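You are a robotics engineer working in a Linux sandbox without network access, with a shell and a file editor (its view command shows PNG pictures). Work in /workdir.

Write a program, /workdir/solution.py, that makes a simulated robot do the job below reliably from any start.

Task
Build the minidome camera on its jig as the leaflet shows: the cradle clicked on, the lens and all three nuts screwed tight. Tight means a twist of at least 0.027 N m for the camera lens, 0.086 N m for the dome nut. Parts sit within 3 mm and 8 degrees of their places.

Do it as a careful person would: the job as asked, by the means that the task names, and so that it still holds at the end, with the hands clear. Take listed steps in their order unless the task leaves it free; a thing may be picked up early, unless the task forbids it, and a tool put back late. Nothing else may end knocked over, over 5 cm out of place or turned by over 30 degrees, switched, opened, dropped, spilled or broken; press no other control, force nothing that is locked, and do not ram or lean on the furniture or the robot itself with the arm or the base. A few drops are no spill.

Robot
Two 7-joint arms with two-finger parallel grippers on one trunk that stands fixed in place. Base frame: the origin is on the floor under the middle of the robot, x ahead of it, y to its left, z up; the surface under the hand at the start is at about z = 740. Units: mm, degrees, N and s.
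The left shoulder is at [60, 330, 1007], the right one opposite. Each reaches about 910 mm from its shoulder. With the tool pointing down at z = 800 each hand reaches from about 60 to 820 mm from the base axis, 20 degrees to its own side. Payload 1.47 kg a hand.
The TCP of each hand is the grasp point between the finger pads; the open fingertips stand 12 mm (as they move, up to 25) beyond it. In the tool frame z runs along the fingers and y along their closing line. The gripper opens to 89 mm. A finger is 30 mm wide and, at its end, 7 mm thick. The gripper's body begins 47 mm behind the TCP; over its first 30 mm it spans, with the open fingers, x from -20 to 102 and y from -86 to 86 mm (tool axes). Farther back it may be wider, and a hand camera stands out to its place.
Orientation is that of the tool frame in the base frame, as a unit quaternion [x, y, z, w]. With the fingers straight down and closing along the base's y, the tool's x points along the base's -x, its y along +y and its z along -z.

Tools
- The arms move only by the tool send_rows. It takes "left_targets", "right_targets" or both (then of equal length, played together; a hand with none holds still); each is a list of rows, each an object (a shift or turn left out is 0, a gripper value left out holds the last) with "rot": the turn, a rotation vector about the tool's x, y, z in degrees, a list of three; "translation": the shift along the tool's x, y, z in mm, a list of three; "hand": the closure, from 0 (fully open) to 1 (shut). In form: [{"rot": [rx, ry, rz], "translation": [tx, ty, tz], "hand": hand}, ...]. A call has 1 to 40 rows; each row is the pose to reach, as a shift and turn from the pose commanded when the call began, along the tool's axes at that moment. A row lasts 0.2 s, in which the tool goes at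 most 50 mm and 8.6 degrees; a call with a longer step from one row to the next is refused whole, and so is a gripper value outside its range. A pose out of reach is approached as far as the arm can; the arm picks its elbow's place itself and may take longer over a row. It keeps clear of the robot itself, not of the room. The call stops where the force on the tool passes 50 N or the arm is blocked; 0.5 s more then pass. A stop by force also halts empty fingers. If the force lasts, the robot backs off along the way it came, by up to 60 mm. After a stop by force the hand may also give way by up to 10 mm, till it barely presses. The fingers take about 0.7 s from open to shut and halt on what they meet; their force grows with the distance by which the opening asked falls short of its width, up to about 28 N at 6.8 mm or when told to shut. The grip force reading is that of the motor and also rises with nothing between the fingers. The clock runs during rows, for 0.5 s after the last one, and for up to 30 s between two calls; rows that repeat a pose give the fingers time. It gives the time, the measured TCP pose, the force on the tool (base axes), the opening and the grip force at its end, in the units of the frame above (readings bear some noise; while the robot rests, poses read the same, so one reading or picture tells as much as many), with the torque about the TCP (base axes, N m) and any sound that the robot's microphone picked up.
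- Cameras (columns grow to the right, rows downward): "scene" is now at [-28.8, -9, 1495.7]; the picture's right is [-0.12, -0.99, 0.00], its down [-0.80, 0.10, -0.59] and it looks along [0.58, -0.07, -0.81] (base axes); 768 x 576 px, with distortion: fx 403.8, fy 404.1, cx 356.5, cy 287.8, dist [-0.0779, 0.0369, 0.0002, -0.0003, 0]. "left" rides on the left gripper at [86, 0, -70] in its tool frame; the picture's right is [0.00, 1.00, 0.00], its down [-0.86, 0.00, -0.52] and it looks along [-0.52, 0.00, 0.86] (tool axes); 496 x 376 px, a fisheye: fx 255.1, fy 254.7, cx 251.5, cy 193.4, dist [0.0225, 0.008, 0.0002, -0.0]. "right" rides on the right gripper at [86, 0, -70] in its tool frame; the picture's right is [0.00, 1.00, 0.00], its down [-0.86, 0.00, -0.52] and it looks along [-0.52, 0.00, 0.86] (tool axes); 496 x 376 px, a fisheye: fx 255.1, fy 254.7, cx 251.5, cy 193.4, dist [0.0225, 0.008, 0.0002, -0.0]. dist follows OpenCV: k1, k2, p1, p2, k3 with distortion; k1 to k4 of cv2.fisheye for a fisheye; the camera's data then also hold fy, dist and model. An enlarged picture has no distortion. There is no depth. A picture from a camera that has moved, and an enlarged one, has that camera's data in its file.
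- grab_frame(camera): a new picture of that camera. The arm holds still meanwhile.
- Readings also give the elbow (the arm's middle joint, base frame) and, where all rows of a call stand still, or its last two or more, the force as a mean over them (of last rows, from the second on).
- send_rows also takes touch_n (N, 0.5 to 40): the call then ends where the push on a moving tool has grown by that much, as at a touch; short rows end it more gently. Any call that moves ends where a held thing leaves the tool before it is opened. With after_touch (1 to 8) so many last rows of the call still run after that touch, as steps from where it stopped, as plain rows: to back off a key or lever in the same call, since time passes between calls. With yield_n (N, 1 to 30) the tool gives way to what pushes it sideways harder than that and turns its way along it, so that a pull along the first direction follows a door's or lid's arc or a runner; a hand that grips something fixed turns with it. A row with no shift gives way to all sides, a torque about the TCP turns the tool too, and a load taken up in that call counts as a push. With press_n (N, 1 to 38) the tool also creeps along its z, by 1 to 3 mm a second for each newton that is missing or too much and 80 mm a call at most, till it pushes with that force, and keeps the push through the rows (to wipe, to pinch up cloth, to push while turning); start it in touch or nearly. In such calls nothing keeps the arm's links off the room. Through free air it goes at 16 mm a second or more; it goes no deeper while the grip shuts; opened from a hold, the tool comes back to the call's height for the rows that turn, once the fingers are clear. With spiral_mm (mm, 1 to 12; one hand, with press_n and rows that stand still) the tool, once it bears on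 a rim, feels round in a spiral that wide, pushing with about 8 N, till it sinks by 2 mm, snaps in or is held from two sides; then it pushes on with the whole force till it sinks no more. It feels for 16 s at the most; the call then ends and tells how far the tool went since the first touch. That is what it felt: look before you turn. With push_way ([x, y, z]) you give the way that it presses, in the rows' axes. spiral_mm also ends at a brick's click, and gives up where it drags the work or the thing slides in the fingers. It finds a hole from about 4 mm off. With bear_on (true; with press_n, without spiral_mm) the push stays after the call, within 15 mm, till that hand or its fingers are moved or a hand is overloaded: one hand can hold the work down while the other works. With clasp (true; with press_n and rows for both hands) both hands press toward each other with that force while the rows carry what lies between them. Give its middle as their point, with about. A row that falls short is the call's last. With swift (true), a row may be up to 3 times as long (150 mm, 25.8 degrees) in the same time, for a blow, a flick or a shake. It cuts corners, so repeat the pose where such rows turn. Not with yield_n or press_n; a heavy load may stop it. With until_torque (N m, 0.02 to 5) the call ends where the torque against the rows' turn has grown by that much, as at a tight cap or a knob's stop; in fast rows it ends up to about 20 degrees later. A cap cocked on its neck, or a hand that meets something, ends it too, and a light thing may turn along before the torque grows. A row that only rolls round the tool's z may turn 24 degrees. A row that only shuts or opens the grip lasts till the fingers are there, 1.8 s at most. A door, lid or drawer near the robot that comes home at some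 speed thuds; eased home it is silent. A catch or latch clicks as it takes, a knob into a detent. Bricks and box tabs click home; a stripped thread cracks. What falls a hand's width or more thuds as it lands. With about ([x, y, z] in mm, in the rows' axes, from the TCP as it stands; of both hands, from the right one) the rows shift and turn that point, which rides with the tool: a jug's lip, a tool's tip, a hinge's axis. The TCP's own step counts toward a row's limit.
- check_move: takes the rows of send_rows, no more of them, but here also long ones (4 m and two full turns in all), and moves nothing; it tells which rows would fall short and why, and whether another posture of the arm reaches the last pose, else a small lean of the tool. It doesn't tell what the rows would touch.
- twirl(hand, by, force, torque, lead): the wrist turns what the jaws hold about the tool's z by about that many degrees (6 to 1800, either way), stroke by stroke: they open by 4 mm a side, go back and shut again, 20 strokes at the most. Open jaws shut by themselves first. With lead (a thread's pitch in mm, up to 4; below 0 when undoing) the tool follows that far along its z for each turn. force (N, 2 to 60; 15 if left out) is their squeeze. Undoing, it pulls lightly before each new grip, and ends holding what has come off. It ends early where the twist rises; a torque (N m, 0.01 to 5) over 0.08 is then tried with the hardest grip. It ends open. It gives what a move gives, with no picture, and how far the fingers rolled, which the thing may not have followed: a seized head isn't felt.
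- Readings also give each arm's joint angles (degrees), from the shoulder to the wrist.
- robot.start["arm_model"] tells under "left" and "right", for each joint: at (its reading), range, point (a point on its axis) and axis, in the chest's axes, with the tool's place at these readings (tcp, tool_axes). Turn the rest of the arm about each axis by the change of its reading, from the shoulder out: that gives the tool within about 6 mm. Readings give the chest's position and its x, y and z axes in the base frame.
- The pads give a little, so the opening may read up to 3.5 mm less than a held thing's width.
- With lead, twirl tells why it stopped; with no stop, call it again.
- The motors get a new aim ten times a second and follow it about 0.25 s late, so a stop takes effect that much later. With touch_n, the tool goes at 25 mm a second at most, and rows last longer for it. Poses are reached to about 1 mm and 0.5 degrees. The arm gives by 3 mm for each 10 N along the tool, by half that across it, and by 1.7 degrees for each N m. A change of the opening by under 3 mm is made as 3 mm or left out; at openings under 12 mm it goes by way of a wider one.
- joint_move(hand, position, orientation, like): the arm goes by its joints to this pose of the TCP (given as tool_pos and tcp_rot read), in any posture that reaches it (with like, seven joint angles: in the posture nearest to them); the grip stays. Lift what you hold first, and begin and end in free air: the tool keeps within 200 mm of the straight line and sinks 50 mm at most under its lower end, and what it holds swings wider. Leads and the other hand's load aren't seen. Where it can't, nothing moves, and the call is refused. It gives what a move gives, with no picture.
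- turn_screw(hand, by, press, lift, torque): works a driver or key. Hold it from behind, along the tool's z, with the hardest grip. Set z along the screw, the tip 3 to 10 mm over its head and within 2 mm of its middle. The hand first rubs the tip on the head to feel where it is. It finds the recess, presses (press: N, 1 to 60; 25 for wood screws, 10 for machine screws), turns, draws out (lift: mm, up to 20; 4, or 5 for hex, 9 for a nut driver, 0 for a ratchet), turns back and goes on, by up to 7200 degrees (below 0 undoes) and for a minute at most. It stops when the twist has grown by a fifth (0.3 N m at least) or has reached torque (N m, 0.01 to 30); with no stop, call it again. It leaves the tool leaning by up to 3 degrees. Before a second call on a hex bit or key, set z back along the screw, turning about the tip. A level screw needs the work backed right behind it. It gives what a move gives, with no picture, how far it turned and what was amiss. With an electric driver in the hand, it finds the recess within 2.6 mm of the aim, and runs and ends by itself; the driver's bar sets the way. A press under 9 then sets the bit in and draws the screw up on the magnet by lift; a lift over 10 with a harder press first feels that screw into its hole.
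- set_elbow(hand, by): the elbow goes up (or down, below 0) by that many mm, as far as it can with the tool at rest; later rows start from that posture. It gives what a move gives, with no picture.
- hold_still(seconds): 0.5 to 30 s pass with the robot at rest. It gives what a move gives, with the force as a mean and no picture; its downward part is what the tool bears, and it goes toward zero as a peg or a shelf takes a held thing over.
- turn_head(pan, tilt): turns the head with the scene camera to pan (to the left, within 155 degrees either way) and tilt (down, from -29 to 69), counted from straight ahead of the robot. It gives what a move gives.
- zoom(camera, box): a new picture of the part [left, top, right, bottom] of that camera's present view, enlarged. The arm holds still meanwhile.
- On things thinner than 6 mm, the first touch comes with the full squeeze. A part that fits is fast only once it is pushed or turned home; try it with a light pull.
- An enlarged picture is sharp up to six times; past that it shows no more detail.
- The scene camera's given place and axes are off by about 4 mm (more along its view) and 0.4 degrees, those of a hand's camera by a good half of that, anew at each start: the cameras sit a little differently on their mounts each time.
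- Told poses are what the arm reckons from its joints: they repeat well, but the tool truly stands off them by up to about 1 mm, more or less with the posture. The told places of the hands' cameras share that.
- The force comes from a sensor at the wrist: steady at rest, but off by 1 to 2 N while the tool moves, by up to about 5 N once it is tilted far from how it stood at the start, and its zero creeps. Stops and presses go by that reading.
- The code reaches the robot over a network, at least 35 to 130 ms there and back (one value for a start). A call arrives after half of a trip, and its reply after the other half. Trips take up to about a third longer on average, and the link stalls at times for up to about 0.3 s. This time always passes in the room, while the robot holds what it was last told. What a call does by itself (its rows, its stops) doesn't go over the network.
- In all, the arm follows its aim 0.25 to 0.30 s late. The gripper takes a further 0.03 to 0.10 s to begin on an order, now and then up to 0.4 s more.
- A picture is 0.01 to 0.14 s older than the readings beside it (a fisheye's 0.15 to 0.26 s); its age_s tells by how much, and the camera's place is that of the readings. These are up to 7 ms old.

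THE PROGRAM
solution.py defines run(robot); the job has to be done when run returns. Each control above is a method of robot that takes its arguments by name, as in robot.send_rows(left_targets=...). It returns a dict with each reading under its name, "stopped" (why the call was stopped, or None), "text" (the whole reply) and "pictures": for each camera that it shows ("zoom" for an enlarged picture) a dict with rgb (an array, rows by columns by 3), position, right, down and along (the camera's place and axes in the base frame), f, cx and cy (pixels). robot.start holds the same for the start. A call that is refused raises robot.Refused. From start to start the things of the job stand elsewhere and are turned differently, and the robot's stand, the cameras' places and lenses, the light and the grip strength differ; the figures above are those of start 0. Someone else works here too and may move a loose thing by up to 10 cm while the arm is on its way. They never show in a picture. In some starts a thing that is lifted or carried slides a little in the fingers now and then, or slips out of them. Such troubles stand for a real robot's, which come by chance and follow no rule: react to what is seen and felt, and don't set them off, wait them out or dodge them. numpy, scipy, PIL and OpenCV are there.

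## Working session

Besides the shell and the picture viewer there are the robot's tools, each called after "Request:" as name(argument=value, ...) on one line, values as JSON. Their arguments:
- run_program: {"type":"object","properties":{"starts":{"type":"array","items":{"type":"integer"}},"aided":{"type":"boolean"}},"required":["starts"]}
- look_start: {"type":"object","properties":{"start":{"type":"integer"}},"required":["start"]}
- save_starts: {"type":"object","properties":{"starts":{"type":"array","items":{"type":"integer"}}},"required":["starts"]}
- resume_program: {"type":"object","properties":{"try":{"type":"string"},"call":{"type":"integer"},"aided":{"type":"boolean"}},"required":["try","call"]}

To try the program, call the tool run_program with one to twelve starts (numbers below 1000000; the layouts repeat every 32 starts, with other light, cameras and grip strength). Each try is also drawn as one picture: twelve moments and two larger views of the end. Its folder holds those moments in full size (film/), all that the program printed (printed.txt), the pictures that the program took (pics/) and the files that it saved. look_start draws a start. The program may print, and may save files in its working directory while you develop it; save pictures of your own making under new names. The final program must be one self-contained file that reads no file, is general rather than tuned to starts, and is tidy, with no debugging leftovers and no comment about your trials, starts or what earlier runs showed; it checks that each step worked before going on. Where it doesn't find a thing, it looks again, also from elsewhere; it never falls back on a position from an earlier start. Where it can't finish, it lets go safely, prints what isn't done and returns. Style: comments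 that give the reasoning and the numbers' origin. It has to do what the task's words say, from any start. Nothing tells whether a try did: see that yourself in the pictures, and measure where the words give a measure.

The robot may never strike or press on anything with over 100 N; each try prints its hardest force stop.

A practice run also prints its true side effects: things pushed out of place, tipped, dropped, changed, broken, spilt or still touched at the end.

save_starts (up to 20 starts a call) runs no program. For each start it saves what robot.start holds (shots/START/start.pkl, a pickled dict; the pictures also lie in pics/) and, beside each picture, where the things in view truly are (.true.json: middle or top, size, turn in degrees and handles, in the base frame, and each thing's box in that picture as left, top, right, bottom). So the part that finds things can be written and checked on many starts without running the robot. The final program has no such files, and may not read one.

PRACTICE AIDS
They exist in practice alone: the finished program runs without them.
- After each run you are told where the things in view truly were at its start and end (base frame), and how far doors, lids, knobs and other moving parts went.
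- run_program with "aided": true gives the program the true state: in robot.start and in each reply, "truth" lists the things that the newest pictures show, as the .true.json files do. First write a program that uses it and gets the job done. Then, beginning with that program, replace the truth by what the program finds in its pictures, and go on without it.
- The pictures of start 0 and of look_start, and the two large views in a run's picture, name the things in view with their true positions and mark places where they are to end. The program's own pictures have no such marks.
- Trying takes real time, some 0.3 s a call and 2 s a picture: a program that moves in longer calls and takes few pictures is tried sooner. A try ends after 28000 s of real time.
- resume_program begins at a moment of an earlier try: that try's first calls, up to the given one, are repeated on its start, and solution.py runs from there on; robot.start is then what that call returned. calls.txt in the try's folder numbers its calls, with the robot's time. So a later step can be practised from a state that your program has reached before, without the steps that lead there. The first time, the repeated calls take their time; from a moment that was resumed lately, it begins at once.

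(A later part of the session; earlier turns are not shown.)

View /workdir/pics/a.png

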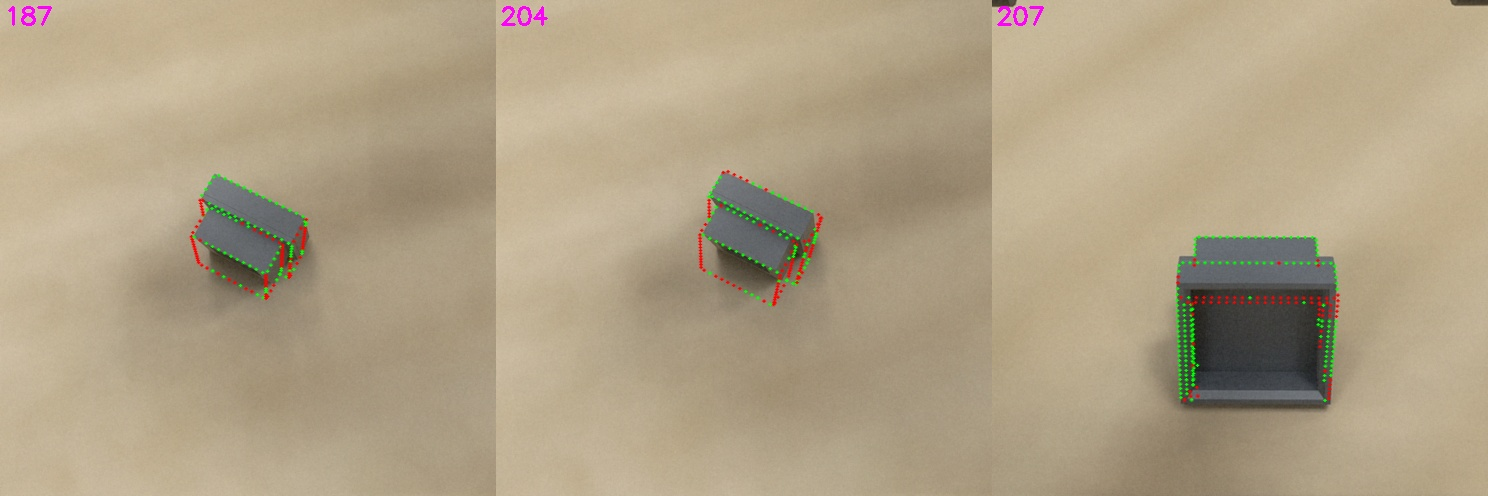

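```bash
cd /workdir; ls; wc -l src/*; cat src/30_parts* src/75_bench*
```

```text
dev
pics
runs
shots
solution.py
src
start0
    85 src/10_geom.py
   141 src/20_solid.py
   133 src/30_parts.py
   205 src/40_view.py
   119 src/45_survey.py
   124 src/50_arm.py
   143 src/60_drive.py
   220 src/70_plan.py
   248 src/75_bench.py
    64 src/78_strokes.py
   502 src/80_job.py
  1984 total
# ---------------------------------------------------------------- the parts, as measured (mm)
# A part's origin is the middle of its underside. Assembled, its x axis points away from the gland.

THIRDS = (0, 120, 240)
PINS = ((15, 15), (-6, -15))
STUD_CIRCLE, STUD_TOP = 54.0, 31.5


def radial(radius, angle):
    return turn(z=angle) @ shift(radius)


def tube(inner, outer, bottom, top, at=None):
    return Solid([(inner, bottom), (outer, bottom), (outer, top), (inner, top)], at)


def spot(radius, height, at=None):
    """A flat round mark."""
    return rod(radius, height - 0.02, height, at)


def peg(radius, bottom, top, tip, taper, at):
    return Solid([(0, bottom), (radius, bottom), (radius, top - taper), (tip, top), (0, top)], at)


class Kind:
    """One sort of part: its shape, how the fingers take it, and where it sits above the jig's top.

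    period is the turn after which it looks the same (0 if it is round). width is what the fingers close on, with
    their tips at the height tip, aside and across from its middle; ways are the hand's turns that fit its sides.
    seat is the height of its underside when it is home. Above that, it first meets what takes it at guide, is let
    go at drop where the fingers can go no lower, and rests at proud until it is clicked or screwed home.
    """

    def __init__(self, name, solids, period, width, tip, seat, guide, ways=range(0, 360, 15), aside=0.0,
                 across=(0.0,), drop=0.0, proud=0.0, grips=None, thread=None, bulk=None):
        self.name, self.solids, self.period, self.seat, self.guide = name, solids, period, seat, guide
        self.width, self.tip, self.ways, self.aside, self.across = width, tip, ways, aside, across
        self.drop, self.proud, self.thread, self.bulk = drop, proud, thread, bulk or solids
        self.grips = grips or (width + 2, width - 2, 0)      # fingers that come at full speed flick a light part away
        self.points = outline(self.bulk)
        self.height, self.radius = self.points[:, 2].max(), np.hypot(*self.points[:, :2].T).max()

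    def showing(self, angle):
        """What shows of a turn about the part's own axis."""
        return wrapped(angle, self.period) if self.period else 0.0


# free: degrees that a part can be turned blindly, a little short of its stop. torque: the twist to reach, in N m.
# stiffness: how fast the twist may grow, in N m a degree. swings: how far the hand may turn each way, the best first.
Thread = namedtuple('Thread', 'free torque stiffness swings')
SIDES = (0, 90, 180, 270)

# The jig's origin is the middle of its four screws, on its top.
PEGS = [(x, side * y) for side in (1, -1) for x, y in ((49.65, 13.6), (21.65, 41.6), (-16.55, 51.9), (-40.15, 38.3))]
JIG = [box(153.8, 158.4, -12, 0),
       *[rod(2.85, 0, 0.6, shift(x, y)) for x in (-67.6, 67.6) for y in (-70, 70)],
       *[peg(4, 0, 10, 2.25, 2.9, shift(*at)) for at in PEGS]]
JIG_HEIGHT = RACK_HEIGHT = 12.0       # the rack is what the sealing ring waits on
NEST = shift(-2.35)

# The base is taken across its 84 mm drum, 4.3 mm off the middle: there the fingers pass between lugs and pegs.
BASE = Kind('dome base', [
    Solid([(0, 0), (42, 0), (42, 12), (34.55, 12), (34.55, 15.5), (31.9, 15.5), (31.9, 5), (0, 5)]),
    *[rod(9, 0, 11.9, radial(STUD_CIRCLE - 5, angle), core=(5, 0)) for angle in THIRDS],
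    *[peg(2.5, 11.9, STUD_TOP, 1.4, 1.9, radial(STUD_CIRCLE, angle)) for angle in THIRDS],
    *[Solid([(0, 5), (3.85, 5), (3.85, 12), (2, 12), (2, 16.9), (0.9, 19.1), (0, 19.1)], shift(*at)) for at in PINS],
    *[rod(2.9, 5, 12, shift(*at)) for at in ((15, -15), (-15, 15), (-16, -15))],
    peg(5.5, 0, 17.3, 3, 4.8, shift(-41.5, 0, 6.3) @ turn(y=-90))],
    period=360, width=84, tip=6.5, seat=0, guide=10, ways=(0, 180), aside=4.3, drop=1.0)
# The sealing ring squashes at 1 N and is pinched by its wall, 37 mm off its middle.
SEAL = Kind('sealing ring', [tube(36, 41, 0, 4)],
            period=0, width=7.5, tip=0.4, seat=12, guide=3.5, across=(37, -37), drop=2.5)
# The board is too thin for its edges and is taken by its plug.
BOARD = Kind('camera board', [
    box(42, 42, 0, 2), box(14, 14, 2, 12, chamfer=1.3), box(4.5, 18, 2, 7, shift(-18.5, 3)),
    box(12, 5, 2, 3, shift(-1.9, 17.7)), box(5, 12, 2, 3, shift(17.8, 0)), box(8, 5, 2, 3, shift(8.2, -17.7)),
    *[spot(2.8, 2.3, shift(*at)) for at in PINS]],
    period=360, width=14, tip=5.8, seat=12, guide=7.1, ways=(0, 180), aside=1.5, drop=2.0)
CRADLE = Kind('sensor cradle', [
    box(24, 24, 0, 10),
    Solid([(0, 10), (14.8, 10), (14.8, 19), (13.57, 19), (12.36, 17.8), (12.36, 12.2), (0, 12.2)], square=True)],
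    period=90, width=29.6, tip=7.5, seat=14, guide=10, ways=SIDES, proud=1.3)
BLOCK = Kind('sensor block', [
    box(24, 24, 0, 14.9), box(5, 5, 14.9, 15.2),
    Solid([(6.23, 14.9), (8.48, 14.9), (8.48, 19.9), (7.04, 19.9), (6.23, 19.05)])],
    period=90, width=24, tip=7.8, seat=26.2, guide=6.8, ways=SIDES)
# The lens has three turns to go, onto a hard stop. Tight is 0.027 N m; the wrist's sensor alone scatters by that much.
LENS = Kind('camera lens', [Solid([(0, 0), (6.1, 0), (6.1, 3.8), (8, 3.8), (8, 16.4), (7.3, 17.7), (5.8, 17.7),
                                   (0, 17.7)])],
            period=0, width=16, tip=5.5, seat=42.3, guide=3.8, proud=1.8, thread=Thread(950, 0.09, 0.02, (60, 37, 25)))
INFRARED = Kind('infrared ring', [
    tube(9.1, 19.95, 0, 7.95), *[spot(2.1, 8.5, radial(16.27, angle)) for angle in range(0, 360, 30)]],
    period=30, width=39.9, tip=1.5, seat=41.1, guide=19)
# The hood is soft. Squeezed by 0.3 to 2 mm it is held and still fits over the lens.
HOOD = Kind('lens hood', [Solid([(8.63, 0), (12.47, 0), (12.47, 10.9), (9.45, 10.9), (8.63, 10.1)])],
            period=0, width=24.9, tip=2.0, seat=49.1, guide=11, drop=2.5, grips=(28, 23.8))
# The clear dome gives no edges to rely on, but it is in the way, and it is what the fingers take.
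COVER = Kind('dome cover', [
    Solid([(34, 0), (42, 0), (42, 6), (26.8, 12), (26.7, 12), (26.7, 6)]),
    *[tube(2.93, 9, 0, 5.9, radial(STUD_CIRCLE, angle)) for angle in THIRDS],
    *[box(9, 16, 0, 5.9, radial(45, angle)) for angle in THIRDS]],
    period=120, width=58.8, tip=13.5, seat=16, guide=15.5,
    bulk=[*[rod(*step) for step in ((42, 0, 7), (37, 7, 9), (33, 9, 11), (29.4, 11, 37), (27, 37, 46), (21, 46, 55.5))],
          *[rod(9, 0, 5.9, radial(STUD_CIRCLE - 5, angle), core=(5, 0)) for angle in THIRDS]])
# A nut has almost six turns to go and then squeezes the seal. Tight is 0.086 N m; its thread sticks and slips by 0.03.
NUT = Kind('dome nut', [Solid([(2.82, 0), (6, 0), (6, 3.9), (8.5, 3.9), (8.5, 14), (2.82, 14)])],
           period=0, width=17, tip=6.5, seat=21.9, guide=9.6, proud=4.5, thread=Thread(2000, 0.14, 0.002, (50, 37, 25)))

ORDER = (BASE, SEAL, BOARD, CRADLE, BLOCK, LENS, INFRARED, HOOD, COVER, NUT, NUT, NUT)      # the leaflet's steps
SITS_ON = {SEAL: BASE, BOARD: BASE, CRADLE: BOARD, BLOCK: CRADLE, LENS: BLOCK, INFRARED: LENS, HOOD: LENS,
           COVER: BASE, NUT: BASE}
CLOSED = BASE.solids + moved(COVER.solids, shift(z=COVER.seat))      # the base with the cover on it


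def fingers(opening):
    """The two fingertips in the tool frame: a 2 mm pad on a slightly larger plate."""
    solids = []
    for side in (1, -1):
        at = shift(0, side * opening / 2, tip_depth(opening)) @ turn(x=-90 * side)
        solids += [rod(3.4, 0, 2.05, shift(z=-21.1) @ at, core=(11.4, 15.6)),
                   rod(4.3, 2.05, 7.05, shift(z=-20.7) @ at, core=(11.65, 15.7))]
    return solids


def knuckles(opening):
    """What else of the gripper can hide things from the hand camera."""
    tip, half = tip_depth(opening), opening / 2
    return [box(56, 104, -90, -47),
            *[box(20, 6.5, tip - 50, tip - 9, shift(0, side * (half + 10.4))) for side in (1, -1)],
            *[box(24, 34, tip - 70, tip - 39, shift(0, side * (half + 17))) for side in (1, -1)]]


# ---------------------------------------------------------------- what is known of the bench

FREE = [3, 3, 3, 5, 5, 5]       # spread for fitting a thing that may lie askew
# Shares of a shape's edges that agree with a picture: about 0.8 where the part is, 0.5 for a black part between
# the black fingers, and under 0.3 where there is no such part.
# Tried every way up, a shape can reach 0.55 on other things.
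PLAIN, CLEAR, SURE, PRESENT, FAINT = 0.72, 0.62, 0.52, 0.36, 0.25


def lying(kind, place, yaws, leans, heights):
    """Poses of a part with its middle over a place and its lowest point at each height, leaning every way."""
    poses = []
    for yaw, lean in itertools.product(yaws, leans):
        for heading in range(0, 360, 360 if lean in (0, 180) else 45 if lean < 45 else 15):
            pose = turn(z=heading) @ turn(y=lean) @ upright((0, 0, -kind.height / 2), yaw - heading * (lean < 45))
            lowest = carry(pose, kind.points)[:, 2].min()
            poses += [shift(*place[:2], height - lowest) @ pose for height in heights]
    return poses


def hunt(view, solids, poses, distance, blockers):
    """Locates a part in any attitude. A few edges agree anywhere, so a pose that is much hidden counts for less,
    and so does one that would stick in other things.
    """
    fits, points = [(poses[0], 0.0)], outline(solids)
    for start in search(view, solids, poses, distance, keep=8):
        pose, support = fit(view, solids, start, FREE, blockers)
        seen, whole = (len(Trace(view, solids, pose, hiding).points) for hiding in (blockers, ()))
        sunk = inside_any(blockers, carry(pose, points)).mean()
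        fits.append((pose, support * min(1, 1.5 * seen / max(whole, 1)) * min(1, 1.1 - 2 * sunk)))
    return max(fits, key=lambda found: found[1])


class Thing:
    """One part, and what is believed of it."""

    def __init__(self, kind, pose, sure=True, level=True):
        self.kind, self.pose = kind, pose
        self.sure = sure        # it has been made out clearly
        self.level = level      # its height and lean are known from what bears it, not from a picture
        self.bias = 0.0         # how much too high the hand's camera sees it
        self.held = None        # its pose in the tool frame, while it is in a hand
        self.haven = None       # where it can be put down if it does not go in
        self.free_turn = kind.thread.free if kind.thread else 0

    def solids(self):
        return moved(self.kind.solids, self.pose)

    def shapes(self):
        """How it may look now, in its own frame: the fingers squash the hood by some per cent."""
        if self.kind is not HOOD or self.held is None:
            return [self.kind.solids]
        return [moved(HOOD.solids, inverse(self.held) @ np.diag([1, squash, 1, 1]) @ self.held)
                for squash in np.arange(1, 0.92, -0.015)]

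    def middle(self):
        return carry(self.pose, [0, 0, self.kind.height / 2])

    def tolerance(self):
        """Differences in height and lean that one picture plainly tells; the larger the part, the finer."""
        if self.kind.radius > 35:
            return (0.9, 1.0) if self.held is not None else (2.0, 1.5)
        return 2.5, 4.0

    def observe(self, view, distance, blockers, rests=()):
        """Puts the pose right from a picture, and returns whether the part is there, within distance.

        The believed height and lean are kept unless the picture plainly says otherwise. Where the shape fits poorly,
        it is tried leaning; a loose part is tried every way up, at all the heights where it may rest.
        """
        kind, loose = self.kind, len(rests) > 0
        turns = (-6, -3, 0, 3, 6) if kind.period else None
        pose, found, support, solids = max(((*sight(view, solids, self.pose, distance, blockers, turns), solids)
                                            for solids in self.shapes()), key=lambda sighting: sighting[2])
        free, share = fit(view, solids, found, FREE, blockers)
        slight = np.degrees(np.arcsin(np.minimum(np.array([3, 7, 14]) / (2 * kind.radius), 0.5)))     # an edge lifted
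        any_yaw = np.arange(0, kind.period or 1, 10)
        for yaws, leans in ((any_yaw, [0]), (None, slight), ([0], [75, 90]), (any_yaw, [180])):
            if share < PLAIN and (loose or yaws is None):
                if yaws is None:
                    yaws = [yaw_of(pose), yaw_of(free)] if kind.period and loose else [yaw_of(pose)]
                poses = lying(kind, self.middle(), yaws, leans, rests if loose else [pose[2, 3]])
                other, agreeing = hunt(view, solids, poses, distance + 4, blockers)
                if agreeing > max(share + 0.08, CLEAR * loose):
                    free, share = other, agreeing
        height, lean = self.tolerance()
        differs = abs(free[2, 3] - self.bias - pose[2, 3]) > height or lean_of(inverse(pose) @ free) > lean
        askew = share > support - 0.03 and (differs or not self.level)
        if (share if askew else support) < (SURE if loose else PRESENT):
            return False
        if not askew:
            self.pose = pose
            self.bias = np.clip(found[2, 3] - pose[2, 3], -2, 2) if loose else self.bias
            return True
        # A part that seems to hover over the bench or the jig, or to be sunk in, in truth lies on it.
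        short = TABLE + np.array([0, JIG_HEIGHT]) - carry(free, kind.points)[:, 2].min()
        rise = min(short, key=abs) if loose and np.abs(short).min() < 4 else -self.bias
        spin = yaw_of(inverse(self.pose) @ free)
        self.pose = slid(view, free, carry(free, [0, 0, kind.height / 2]), rise) @ turn(z=kind.showing(spin) - spin)
        self.level = loose and abs(short[0]) < 4 and lean_of(free) < lean
        if self.level:
            self.pose = upright([*self.pose[:2, 3], TABLE], yaw_of(self.pose))
        return True


class Bench:
    """The jig, the side wall, the fixtures, and the parts: loose ones and those built in."""

    def __init__(self, wall):
        self.jig, self.wall, self.fixtures = None, wall, []
        self.loose, self.built = [], []
        self.leads = []         # where parts were when something went wrong
        self.survey = self.known = self.tall = None
        self.settled = None     # map cells where, at the first look, there was something other than wood or a part

    def take_stock(self, views):
        """Finds the parts that are still to be built in, in pictures from the head.

        Kinds whose patches look alike are told apart by their edges, the most telling shapes first. What fits
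        clearly is dealt out first; a part that lies askew fits poorly and gets what is left.
        """
        self.survey = survey = Survey(views)
        self.wall, self.known = survey.wall(self.jig), survey.cover(JIG, self.jig)
        self.tall = wider_than(survey.clutter(self.known), 120, 8)
        self.loose, wanted = [], list(ORDER[len(self.built):])
        taken = self.taken(survey, strict=self.settled is not None)
        sightings = {kind: survey.sightings(kind, taken, self.jig) for kind in PATCHES if kind in wanted}
        for needed in (SURE, FAINT):
            for kind, seen in sightings.items():
                for pose, support in seen:
                    if kind in wanted and support > needed and not taken[cell(pose[:2, 3])]:
                        suspect = any(lead.kind is kind and norm(gap(lead.pose, pose)[:2]) < 15 for lead in self.leads)
                        self.loose.append(Thing(kind, pose, sure=support > SURE and not suspect))
                        wanted.remove(kind)
                        taken |= survey.cover(kind.bulk, pose)
        if self.settled is None:
            self.settled = ndimage.distance_transform_edt(~survey.clutter(self.taken(survey) | self.known)) < 5
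        self.map_fixtures()

    def taken(self, survey, strict=False):
        """The cells of a survey that are accounted for or beyond the wall; if strict, the settled ones too."""
        covers = [survey.cover(thing.kind.bulk, thing.pose) for thing in self.loose + self.built if thing.sure]
        beyond = np.indices(MAP_SIZE)[1] + MAP_CORNER[1] < self.wall + 8
        return np.any([self.tall, beyond, *covers, *[self.settled] * strict], axis=0)

    def map_fixtures(self):
        """All else that is not bare wood is a fixture.

        One picture gives no heights. Cables and stands are low, cartons and devices are a hand high,
        and anything as wide as the leaflet rises to its height a little behind its foot.
        """
        for thing in self.loose + self.built:
            self.known |= self.survey.cover(thing.kind.bulk, thing.pose)
        low = self.survey.clutter(self.known)
        bulky = wider_than(low, 50, 14) & ~self.known
        behind = ndimage.distance_transform_edt(self.tall) > 45
        self.fixtures = [(height, ndimage.distance_transform_edt(~mask))
                         for height, mask in ((13, low), (90, bulky), (270, behind)) if mask.any()]

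    def hints(self, kind, survey):
        """The likeliest places for a missing part: new patches of its colour, then old ones of about its shape."""
        new = survey.sightings(kind, self.taken(survey, strict=True), self.jig)
        old = survey.sightings(kind, self.taken(survey) | ~self.settled, self.jig)
        return [Thing(kind, pose, sure=False) for pose, _ in new[:5] + [one for one in old[:2] if one[1] > FAINT]]

    def space(self, without=None, lenience=0.0):
        if self.survey is None:
            # Until the bench has been looked over, keep 14 cm above it and short of whatever stands at its back.
            return Space(self.wall, [box(2000, 3000, 0, TABLE + 140), box(400, 3000, 0, 1100, shift(1020))])
        things = [thing for thing in self.loose + self.built if thing is not without]
        solids = [solid for thing in things for solid in moved(thing.kind.bulk, thing.pose)]
        return Space(self.wall, solids + moved(JIG, self.jig), self.fixtures, lenience)

    def free_spots(self, arm, radius, without=None):
        """Places on the bare bench that the arm reaches with ease and that have room all round."""
        spots = np.array([(x, y, TABLE + 6, 0) for x in range(380, 680, 20) for y in range(-300, 320, 20)], float)
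        spots = spots[np.linalg.norm(spots[:, :2] - arm.chain.shoulder[:2], axis=1) < 640]
        spots = spots[spots[:, 1] > self.wall + 200]
        room = self.space(without).room(spots, table=False) - radius
        chosen = []
        for k in np.argsort(-room):
            if room[k] > min(45, room.max() - 5) and all(norm(spots[k, :2] - spot) > 55 for spot in chosen):
                chosen.append(spots[k, :2])
        return chosen

    def blockers(self, place, without=None):
        """The shapes near a place that may hide what lies there."""
        return [solid for thing in self.loose + self.built
                if thing is not without and norm(thing.pose[:2, 3] - place[:2]) < 120 for solid in thing.solids()]

    def rests(self, thing):
        """The heights at which a loose part may have come to lie: on the bench, on the jig, or on the work."""
        near = norm(gap(self.jig, thing.pose)[:2]) < 110
        top = max([TABLE, *[part.pose[2, 3] + part.kind.height for part in self.built if near]])
        return np.r_[TABLE, np.arange(TABLE + JIG_HEIGHT, max(top, TABLE + JIG_HEIGHT) + 5, 8)]

    def in_the_way(self):
        """Loose parts within the base's outline (63 mm from its middle), or high enough to meet the hand near it."""
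        def crowds(thing):
            points = carry(inverse(self.jig @ NEST) @ thing.pose, thing.kind.points)
            return np.any(np.hypot(*points[:, :2].T) < np.where(points[:, 2] > 33, 90, 66))
        return [thing for thing in self.loose if crowds(thing)]

    def way_out(self, thing):
        """The direction and distance that take a small part 3 mm clear of the bare jig's pegs."""
        if not self.built and thing.kind.radius < 35:
            hull = cv2.convexHull(carry(thing.pose, thing.kind.points)[:, :2].astype(np.float32))
            pegs, ways = carry(self.jig, [(*at, 0) for at in PEGS])[:, :2], polar(1, np.arange(0, 360, 15)).T
            for distance in range(40):
                depths = [max(cv2.pointPolygonTest(hull, tuple(at - distance * way), True) for at in pegs)
                          for way in ways]
                if min(depths) < -7:
                    return ways[np.argmin(depths)], distance
        return np.zeros(2), 0

    def under(self, kind):
        return next(thing for thing in self.built if thing.kind is SITS_ON[kind])

    def seat_of(self, kind):
        """The pose that a part of this kind has when it is home."""
        if kind is BASE:
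            return self.jig @ NEST
        under = self.under(kind)
        yaw = yaw_of((under if under.kind.period else self.built[0]).pose)
        seat = upright([*under.pose[:2, 3], self.jig[2, 3] + kind.seat], yaw)
        if kind is NUT:
            return seat @ radial(STUD_CIRCLE, THIRDS[sum(thing.kind is NUT for thing in self.built)])
        return seat

    def is_home(self, thing):
        """Whether this is the part that is due, and in its place within the 3 mm and 8 degrees that the job allows."""
        kind = thing.kind
        if kind is not ORDER[len(self.built)]:
            return False
        off = inverse(self.seat_of(kind)) @ thing.pose
        height, lean = thing.tolerance()
        return (norm(off[:2, 3]) < 3 and abs(off[2, 3] - kind.proud) < height and lean_of(off) < lean
                and abs(kind.showing(yaw_of(off))) < 8)

    def build_in(self, thing):
        kind, seat = thing.kind, self.seat_of(thing.kind)
        turned = kind.showing(yaw_of(thing.pose) - yaw_of(seat))
        thing.pose = upright([*thing.pose[:2, 3], seat[2, 3] + kind.proud], yaw_of(seat) + turned)
        thing.level = True
        self.loose.remove(thing)
        self.built.append(thing)
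```

```bash
cd /workdir; cat src/80_job*
```

```text
# ---------------------------------------------------------------- the job

PARKED = {'right': shift(350, -305, 1180), 'left': shift(350, 330, 1180)}      # high, out of the head's view
TILTS = (0, 8, -8, 16, -16, 24, -24, 32, -32)       # a hand that leans reaches 4 mm farther for each degree
WHIMS = (0, 90, -90, 45, 140, -140, -45, 0)         # each new try at a step prefers another turn of the hand


class Job:
    def __init__(self, robot):
        self.robot, self.troubles = robot, (Trouble, robot.Refused)
        self.right, self.left = self.arms = Arm(robot, 'right'), Arm(robot, 'left')
        # The wall is not seen yet. It can be no nearer than the right arm reaches now, or when it hangs plain.
        links = self.right.chain.link_balls(self.right.joints)
        self.bench = Bench(min((links[:, 1] - links[:, 3]).min() - 1, self.right.chain.shoulder[1] - 150))
        self.correction = np.eye(4)       # from where the head's camera sees things to where they are
        self.stale = False                # things may have moved since the head last looked
        self.current = None               # the loose part being dealt with
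        self.whim = self.pan = 0

    # ------------------------------------------------------------ getting about

    def travel(self, arm, joints):
        route = self.bench.space().route(arm.chain, arm.joints, joints, arm.opening)
        if route is None:
            raise Trouble(f'no free way for the {arm.side} arm')
        arm.parked = False
        for posture in route:
            arm.jump(posture)

    def park(self, *arms):
        for arm in arms:
            if not arm.parked:
                self.travel(arm, arm.posture(PARKED[arm.side] @ turn(z=-90) @ DOWN))
                arm.parked = True

    def visit(self, arm, joints):
        self.park(*[other for other in self.arms if other is not arm])
        self.travel(arm, joints)

    def withdraw(self, arm):
        """Straight up, until the fingertips are above the finished camera (84 mm)."""
        if arm.aim[2, 3] < TABLE + 124:
            arm.go(raised(arm.aim, TABLE + 125 - arm.aim[2, 3]), rest=0)

    def nearest(self, place):
        return sorted(self.arms, key=lambda arm: norm(arm.chain.shoulder - place))

    def overlook(self, place, back):
        """Brings a hand to where its camera sees a place well. Returns its arm, or None if neither gets there."""
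        space = self.bench.space()
        ways = sorted((180, 90, -90), key=lambda way: abs(wrapped(way - 180 - self.whim)))
        for lean, arm, way in itertools.product((0, 20, 40), self.nearest(place), ways):
            tool = upright(place, bearing(arm.chain.shoulder, place)) @ turn(y=-lean) @ turn(z=way) @ DOWN
            for joints in space.postures(arm.chain, tool @ shift(z=-back), FULLY_OPEN):
                self.visit(arm, joints)
                arm.grip(FULLY_OPEN)
                return arm
        return None

    # ------------------------------------------------------------ getting ready

    def overview(self):
        """Enlarged pictures of the whole bench from the head."""
        self.park(self.left, self.right)
        self.robot.turn_head(pan=self.pan, tilt=50)
        whole = View(self.robot.grab_frame(camera='scene')['pictures']['scene'])
        windows = [whole.window(np.array([x, y, TABLE]), radius)
                   for x, radius in ((430, 185), (760, 200)) for y in (-480, -170, 140, 400)]
        views = [View(self.robot.zoom(camera='scene', box=window)['pictures']['zoom']) for window in windows]
        for view in views:
            view.pose = self.correction @ view.pose
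        return views

    def find_jig(self):
        """The head's camera is off by up to 2 cm on the bench; the hand's camera tells by how much, at the jig."""
        bench, arm = self.bench, self.right
        self.pan = -8 + self.whim / 10
        views = self.overview()
        survey = Survey(views)
        seen, support = survey.jig()
        if support < PRESENT:
            raise Trouble('the jig is not to be seen')
        bench.wall = survey.wall(seen)
        over = shift(seen[0, 3] - 110, seen[1, 3] + 30, TABLE + 200) @ turn(z=-30 - abs(self.whim) / 5) @ DOWN
        self.visit(arm, arm.posture(over))
        arm.calibrate()
        bench.jig, _, support = sight(arm.look(seen[:3, 3], 125), JIG, seen, 30, arm.hand_solids(), turns=(0,))
        if support < PRESENT:
            raise Trouble("the hand's camera does not make out the jig")
        self.correction = bench.jig @ inverse(seen)
        for view in views:
            view.pose = self.correction @ view.pose
        bench.take_stock(views)
        self.stale = False

    def feel_bench(self, arm):
        """Touches the bench near the jig: the heights that an arm reckons are off by up to a millimetre."""
        aim = self.bench.jig[:2, 3] + [-abs(self.whim), self.whim]
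        spot = min(self.bench.free_spots(arm, 20), key=lambda spot: norm(spot - aim))
        opening = 20.0
        on_bench = upright([*spot, TABLE + tip_depth(opening)], 180) @ DOWN
        self.visit(arm, arm.posture(raised(on_bench, BACK_OFF)))
        if not arm.calibrate():
            raise Trouble(f'the {arm.side} camera does not make out the fingers')
        arm.go(raised(on_bench, 25), opening, rest=0)
        arm.feel(raised(on_bench, 5), 3, mm=5)
        arm.feel(raised(on_bench, -4), 3)
        error = on_bench[2, 3] - arm.tool[2, 3]
        if abs(error) > 3:
            raise Trouble(f'the bench was felt {error:.1f} mm from where it should be')
        arm.level, arm.aim = arm.level + error, raised(arm.aim, error)
        self.withdraw(arm)

    # ------------------------------------------------------------ finding parts

    def examine(self, arm, thing, distance, rests=()):
        """Looks at a thing with the hand's camera. Returns whether it is within distance of its believed place."""
        view = arm.look(thing.middle(), thing.kind.radius + distance + 10)
        return thing.observe(view, distance, arm.hand_solids() + self.bench.blockers(thing.middle(), thing), rests)

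    def peer(self, thing):
        """Makes sure of a doubtful part, from close by. Returns whether it is there."""
        bench = self.bench
        bench.loose = [other for other in bench.loose if other.sure or other.kind is not thing.kind]
        arm = self.overlook(thing.pose[:3, 3], BACK_OFF + 30)
        if arm and self.examine(arm, thing, 40, bench.rests(thing)):
            thing.sure = True
            bench.loose.insert(0, thing)
            bench.map_fixtures()
        return thing.sure

    def whereabouts(self, kind):
        """Where a part may be: where the head saw it, where it was lost, and what only the hands' cameras see."""
        bench = self.bench
        yield from bench.in_the_way()
        yield from [thing for thing in bench.loose if thing.kind is kind and thing.sure]
        for lead in [lead for lead in reversed(bench.leads) if lead.kind is kind][:3]:
            yield Thing(kind, lead.pose, sure=False, level=False)
        yield from bench.hints(kind, bench.survey)
        for place in itertools.product((450, 750), (-300, 0, 300), (TABLE,)):
            arm = self.overlook(np.array(place), 220)
            if arm:
                yield from bench.hints(kind, Survey([arm.look(np.array(place), 220)]))

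    def find(self, kind):
        """The part to deal with next: one that is in the way on the jig, or else one of this kind."""
        if self.stale or not any(thing.kind is kind and thing.sure for thing in self.bench.loose):
            self.bench.take_stock(self.overview())
            self.stale = False
        for thing in self.whereabouts(kind):
            if thing.sure or self.peer(thing):
                return thing
        raise Trouble(f'the {kind.name} is nowhere to be seen')

    # ------------------------------------------------------------ taking and carrying

    def plan_to_seat(self, thing):
        kind, seat, space = thing.kind, self.bench.seat_of(thing.kind), self.bench.space(thing)
        goals = [seat @ turn(z=yaw) for yaw in range(0, 360, kind.period or 15)]
        # The fingers pass between the studs with the sealing ring, and stay beside the dome with a nut.
        every = {SEAL: 60, NUT: 180}.get(kind)

        def suits(tool):
            return every is None or abs(wrapped(yaw_of(inverse(seat) @ tool @ DOWN), every)) < 8

        if not kind.period:
            thing.pose = thing.pose @ turn(z=yaw_of(seat) - yaw_of(thing.pose))
        for tilt, arm in itertools.product(TILTS[:{SEAL: 9, NUT: 7}.get(kind, 3)], self.arms):
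            plan = best_plan(arm, space, thing, grasps(kind, tilt), goals, kind.guide + HOVER, self.whim, suits)
            if plan:
                return plan
        return None

    def errands(self, thing):
        """Pairs of holds and goals that put a part on a free spot, where the right hand can take it straight down."""
        kind, back = thing.kind, inverse(thing.pose)
        spots = [shift(*spot, TABLE) for spot in self.bench.free_spots(self.right, kind.radius, thing)]
        tilts = (*TILTS, 40, -40, 50, -50)
        if lean_of(thing.pose) < 45:
            goals = [spot @ turn(z=yaw_of(thing.pose) + yaw) for spot in spots for yaw in (0, 60, -60)]
            yield from ((holds(kind, tilt), goals) for tilt in tilts for holds in (grasps, makeshifts))
            return

        def laid(footing, roll):
            pose = turn(y=-roll) @ inverse(footing) @ thing.pose
            pose = raised(pose, -carry(pose, kind.points)[:, 2].min())
            return [spot @ turn(z=heading) @ pose for spot in spots for heading in (0, 45, -45)]

        for footing in footings(thing):
            yield [back @ footing @ righting(thing)], laid(footing, min(lean_of(thing.pose), 70))
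        # Where there is no room to right it, it is first carried off as it lies.
        for tilt, footing in itertools.product(tilts, footings(thing)):
            tip = max(thing.middle()[2] - footing[2, 3] - 5, 1)
            yield [back @ footing @ pinch(kind.width, tip, way, tilt) for way in (0, 180)], laid(footing, 0)

    def plan_to_bench(self, thing):
        for lenience in (0.0, FINGER_MARGIN + 0.5):
            space = self.bench.space(thing, lenience)
            for holds, goals in self.errands(thing):
                for arm in self.nearest(thing.pose[:3, 3]):
                    plan = best_plan(arm, space, thing, holds, goals, 10.0, self.whim)
                    if plan:
                        return plan
        raise Trouble(f'no way to take the {thing.kind.name}')

    def take(self, thing, plan):
        """Looks twice on the way down, and grips. Returns False if what it sees calls for another plan."""
        arm, kind, bench = plan.arm, thing.kind, self.bench
        clear = kind.height - kind.tip      # that far back, the fingertips are above the part
        planned, level = thing.pose, thing.level
        self.visit(arm, plan.joints)
        arm.grip(gape(kind))
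        for distance, back in ((16, clear + 8), (5, clear + 3)):
            if not self.examine(arm, thing, distance, bench.rests(thing)):
                raise Trouble(f'the {kind.name} is not where it was')
            space, at_part = bench.space(thing, plan.lenience + 1), thing.pose @ plan.hold
            if (thing.level != level or lean_of(inverse(planned) @ thing.pose) > 8 or bench.is_home(thing)
                    or space.finger_slack(at_part, gape(kind)) < 0
                    or not space.allows(arm.chain, arm.joints, errand(space, thing, plan.hold, plan.goal, plan.hover))):
                self.withdraw(arm)
                bench.map_fixtures()
                return False
            arm.go(at_part @ shift(z=-back), rest=2 if distance > 5 else 0)
        arm.feel(at_part, 6, mm=4)
        if norm(gap(arm.tool, at_part)[:3]) > (1.5 if level else 3.5):
            raise Trouble(f'the fingers met something at the {kind.name}')
        if not level:       # then its height is less sure: close up to it, and feel down as far as its foot
            arm.grip(kind.grips[0])
            arm.feel(at_part @ shift(z=kind.tip), 3)
        for _ in range(5):      # on the soft hood the fingers may stop a millimetre or two off what is asked
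            arm.grip(*kind.grips)
            if kind is not HOOD or 0.3 < kind.width - arm.opening < 2:
                break
        arm.load, thing.held = thing, inverse(arm.tool) @ thing.pose
        thing.held[1, 3] = inverse(plan.hold)[1, 3]      # the fingers have drawn it to their middle
        return True

    def move(self, arm, poses, **options):
        """Leads the load through poses."""
        thing = arm.load
        try:
            if arm.holds():
                arm.follow([pose @ inverse(thing.held) for pose in poses], **options)
        finally:
            thing.pose = arm.tool @ thing.held
        if not arm.holds():
            raise Trouble(f'the fingers, at {arm.opening:.1f} mm, do not hold the {thing.kind.name}')

    def unhook(self, arm):
        """Slides the load clear of the jig's pegs. Where it sticks, a steady pull makes it creep; the grip bears 25 N."""
        thing = arm.load
        (way, distance), start = self.bench.way_out(thing), thing.pose[:2, 3]
        for _ in range(45):
            if (thing.pose[:2, 3] - start) @ way >= distance:
                break
            pull = shift(*3 * way, -1) if norm(arm.force) < 25 else shift()      # downward, or the fingers ride up
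            self.move(arm, [pull @ arm.aim @ thing.held], rest=4)

    def bring(self, arm, end):
        thing = arm.load
        self.move(arm, carrying(self.bench.space(thing), thing, inverse(thing.held), end), rest=2)

    def lower(self, arm, goal, height):
        """Feels the load down to a height above its goal. Returns the height that it got to."""
        thing = arm.load
        arm.feel(raised(goal, height) @ inverse(thing.held))
        thing.pose = arm.tool @ thing.held
        return thing.pose[2, 3] - goal[2, 3]

    def let_go(self, arm, thing):
        arm.grip(gape(thing.kind))
        arm.load = thing.held = None
        arm.go(raised(arm.aim, thing.kind.height - thing.kind.tip + 15), mm=15, rest=2)

    def set_down(self, arm):
        """Puts the load down at its haven."""
        thing = arm.load
        self.bring(arm, raised(thing.haven, 10))
        self.lower(arm, thing.haven, -3)
        thing.pose = thing.haven
        thing.sure = thing.level = lean_of(thing.haven) < 1      # let go at a slant, it will still tip or roll
        self.let_go(arm, thing)
        self.withdraw(arm)

    # ------------------------------------------------------------ putting parts together

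    def align(self, arm, goal):
        """Sees the load and what takes it in one picture. Returns the goal anew."""
        thing, bench = arm.load, self.bench
        kind, hand = thing.kind, arm.hand_solids()
        view = arm.look(goal[:3, 3] + [0, 0, kind.guide + HOVER / 2 + kind.height / 3], kind.radius + 24)
        thing.pose, thing.level = arm.tool @ thing.held, True
        if not thing.observe(view, 5, hand) or lean_of(thing.pose) > 10:
            raise Trouble(f'the {kind.name} is not in the fingers as it was taken')
        thing.held = inverse(arm.tool) @ thing.pose
        before = bench.seat_of(kind)
        under = None if kind is BASE else bench.under(kind)
        if under is None:
            pose, _, support = sight(view, JIG, bench.jig, 4, hand + bench.blockers(thing.middle()))
            bench.jig = pose if support > PRESENT else bench.jig
        else:
            solids, blockers = ((CLOSED, thing.solids()) if kind is NUT
                                else (under.kind.solids, bench.blockers(under.middle(), under)))
            pose, _, support = sight(view, solids, under.pose, 4, hand + blockers, (0,) if under.kind.period else None)
            under.pose = pose if support > PRESENT else under.pose
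        return bench.seat_of(kind) @ inverse(before) @ goal

    def insert(self, arm, goal):
        """Feels the load down into its seat. If it stands on the rim, it looks again, and then tries round about."""
        thing = arm.load
        kind = thing.kind
        stop = max(kind.drop, kind.proud) + (1.0 if kind is LENS else 2.0)      # the lens has but 2 mm of lead-in
        around = [*polar(1.0, np.arange(0, 360, 90)).T, *polar(2.0, np.arange(0, 360, 60)).T]
        for number, offset in enumerate([(0, 0), (0, 0), *around]):
            if number < 2:
                goal = self.align(arm, goal)
            aim = shift(*offset) @ goal
            self.move(arm, between(arm.aim @ thing.held, raised(aim, kind.guide + 3), mm=4))
            if self.lower(arm, aim, kind.drop or -2) < stop:
                break
            self.move(arm, between(thing.pose, raised(aim, kind.guide + (3 if number else HOVER)), mm=5), rest=2)
        else:
            raise Trouble(f'the {kind.name} does not go in')
        arm.load = None       # from here on it stays where it is, whatever happens
        if kind.thread:
            arm.go(raised(arm.aim @ thing.held, -0.5) @ turn(z=-FIRST_TURN) @ inverse(thing.held))
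        self.let_go(arm, thing)
        thing.pose, thing.level = raised(aim, kind.proud), True
        if not self.examine(arm, thing, 4):
            raise Trouble(f'the {kind.name} is not where it was put')
        self.withdraw(arm)

    def mount(self, kind):
        """Puts a part in its place. One that is out of reach for that, askew or in the way goes to the bench first."""
        for _ in range(10):
            thing = self.current = self.find(kind)
            if self.bench.is_home(thing):
                self.bench.build_in(thing)
                self.current = None
                return thing
            to_seat = thing.kind is kind and thing.level and self.plan_to_seat(thing)
            plan = to_seat or self.plan_to_bench(thing)
            if not self.take(thing, plan):
                continue
            thing.haven = thing.pose if to_seat else plan.goal
            if to_seat:
                self.bring(plan.arm, raised(plan.goal, plan.hover))
                self.insert(plan.arm, plan.goal)
            else:
                self.unhook(plan.arm)
                self.set_down(plan.arm)
        raise Trouble(f'the {kind.name} does not get to its place')

    def stand_by(self, thing, home, holds, opening, swings):
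        """Brings the fingers just above a built-in part and sights it. holds gives the hand's poses for a tilt."""
        space = self.bench.space(thing)
        for tilt, arm, swing in itertools.product(TILTS[:7], self.arms, swings):
            stance = best_stance(arm, space, home, holds(tilt), opening, swing, self.whim)
            if stance:
                self.visit(arm, stance.joints)
                arm.go(raised(home @ stance.hold, 24), opening, rest=2)
                self.inspect(arm, thing)
                home[:2, 3] = thing.pose[:2, 3]
                return stance
        raise Trouble(f'no way to get at the {thing.kind.name}')

    def inspect(self, arm, thing):
        """Sights a built-in part. Returns whether it is as high as it should be, and level."""
        believed = thing.pose.copy()
        there = self.examine(arm, thing, 4)
        believed[:2, 3], as_believed = thing.pose[:2, 3], thing.level
        thing.pose, thing.level = believed, True
        if not there:
            raise Trouble(f'the {thing.kind.name} is not in its place')
        return as_believed

    def home_of(self, thing):
        return raised(thing.pose, self.bench.jig[2, 3] + thing.kind.seat - thing.pose[2, 3])

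    def click(self, cradle):
        """Presses the cradle's rim with the fingertips; in the grip it would slide before it snaps, at about 22 N."""
        opening, home = 21.3, self.home_of(cradle)      # that opening puts the middle of each fingertip on the rim
        stance = self.stand_by(cradle, home, lambda tilt: [pinch(opening, CRADLE.height, way, tilt) for way in SIDES],
                               opening, swings=(0,))
        arm, on_rim = stance.arm, home @ stance.hold
        arm.go(raised(on_rim, 7), rest=0)
        arm.feel(raised(on_rim, -2), 3, mm=2)
        press = {'push_way': (-on_rim[2, :3]).round(3).tolist()}
        for force in (26, 35):
            arm.follow([arm.aim], rest=9, press_n=force, yield_n=2, **press)
            snapped = 'snap' in arm.heard
            if snapped:
                break
        for force in (14, 2):      # eased off, as the wrist would otherwise spring sideways
            arm.follow([arm.aim], rest=6, press_n=force, yield_n=1, **press)
        proud = arm.tool[2, 3] - on_rim[2, 3]
        self.withdraw(arm)
        if not snapped and proud > CRADLE.proud / 2:
            raise Trouble('the sensor cradle has not clicked on')
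        cradle.pose = home

    def screw(self, thing, tight):
        """Runs a lens or nut down and, if asked, tightens it. Returns how far the tightening turned it."""
        kind, home = thing.kind, self.home_of(thing)

        def holds(tilt):
            if kind is LENS:
                return grasps(kind, tilt)
            # Set 4 mm outward, the turning fingers keep clear of the dome.
            return [shift(4) @ pinch(kind.width, kind.tip, way, tilt) for way in (0, 180)]

        stance = self.stand_by(thing, home, holds, kind.width + AJAR, kind.thread.swings)
        arm, strokes, turned = stance.arm, Strokes(stance, thing, home), 0.0
        arm.feel(strokes.tool(0), 6, mm=4)
        if norm(gap(arm.tool, strokes.tool(0))[:3]) > 1.5:
            raise Trouble(f'the fingers met something at the {kind.name}')
        # The count is spent first: strokes that are cut short must not be made twice.
        blind, thing.free_turn, thing.pose = thing.free_turn, 0, raised(home, 0.3)
        strokes.run_down(blind)
        if tight:
            turned = strokes.tighten()
        arm.play(strokes.arc(0, strokes.ajar, step=25.1), swift=True)
        arm.go(raised(arm.aim, 24), rest=2)
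        if tight and not self.inspect(arm, thing):
            raise Trouble(f'the {kind.name} is tight but not home')
        self.withdraw(arm)
        return turned

    # ------------------------------------------------------------ the whole of it

    def recover(self):
        """Frees the hands: a load goes back to where it can lie, and the fingers open and rise."""
        self.stale = True
        if self.current:
            self.bench.leads.append(Thing(self.current.kind, self.current.pose))
            self.current = None
        for arm in self.arms:
            if arm.holds():
                self.set_down(arm)
            elif not arm.parked:
                self.release(arm)

    def release(self, arm):
        arm.grip(min(arm.opening + AJAR, FULLY_OPEN))
        arm.load = None
        self.withdraw(arm)

    def persist(self, step, *details):
        """Carries out a step, and after any trouble frees the hands and begins it anew."""
        for number, whim in enumerate(WHIMS * 2):
            self.whim = whim
            try:
                if number:
                    self.recover()
                return step(*details)
            except self.troubles as trouble:
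                print('Trouble:', trouble)
        raise Trouble('no further way to try')

    def build(self, to_do):
        """Follows the leaflet, striking each step off the list when it is done."""
        self.persist(self.find_jig)
        for arm in self.arms:
            self.persist(self.feel_bench, arm)
        for kind in ORDER:
            thing = self.persist(self.mount, kind)
            if kind is CRADLE:
                self.persist(self.click, thing)
            if kind.thread:
                # A nut tightened alone would lever the cover up, so all three are only run down at first.
                self.persist(self.screw, thing, kind is LENS)
            to_do.pop(0)
        # Each nut presses the cover down and may ease the others: go round until none of them takes up much more.
        steady = 0
        for nut in self.bench.built[-3:] * 4:
            steady = steady + 1 if self.persist(self.screw, nut, True) < 40 else 1
            if steady == 3:
                return to_do.pop(0)

    def leave(self):
        """Takes the hands away; what one still holds is put down, at its haven or else straight below."""
        with contextlib.suppress(*self.troubles):
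            self.recover()
        for arm in self.arms:
            with contextlib.suppress(*self.troubles):
                if arm.holds():
                    arm.feel(raised(arm.aim, TABLE - arm.aim[2, 3]), mm=4)
                    self.release(arm)
            with contextlib.suppress(*self.troubles):
                self.park(arm)


def run(robot):
    job = Job(robot)
    to_do = [f'the {kind.name}' for kind in ORDER] + ['tightening the nuts']
    try:
        job.build(to_do)
    except Trouble as trouble:
        print('Stopped:', trouble)
    finally:
        job.leave()
        print('Not done: ' + ', '.join(to_do) if to_do else 'The camera is built.')
```

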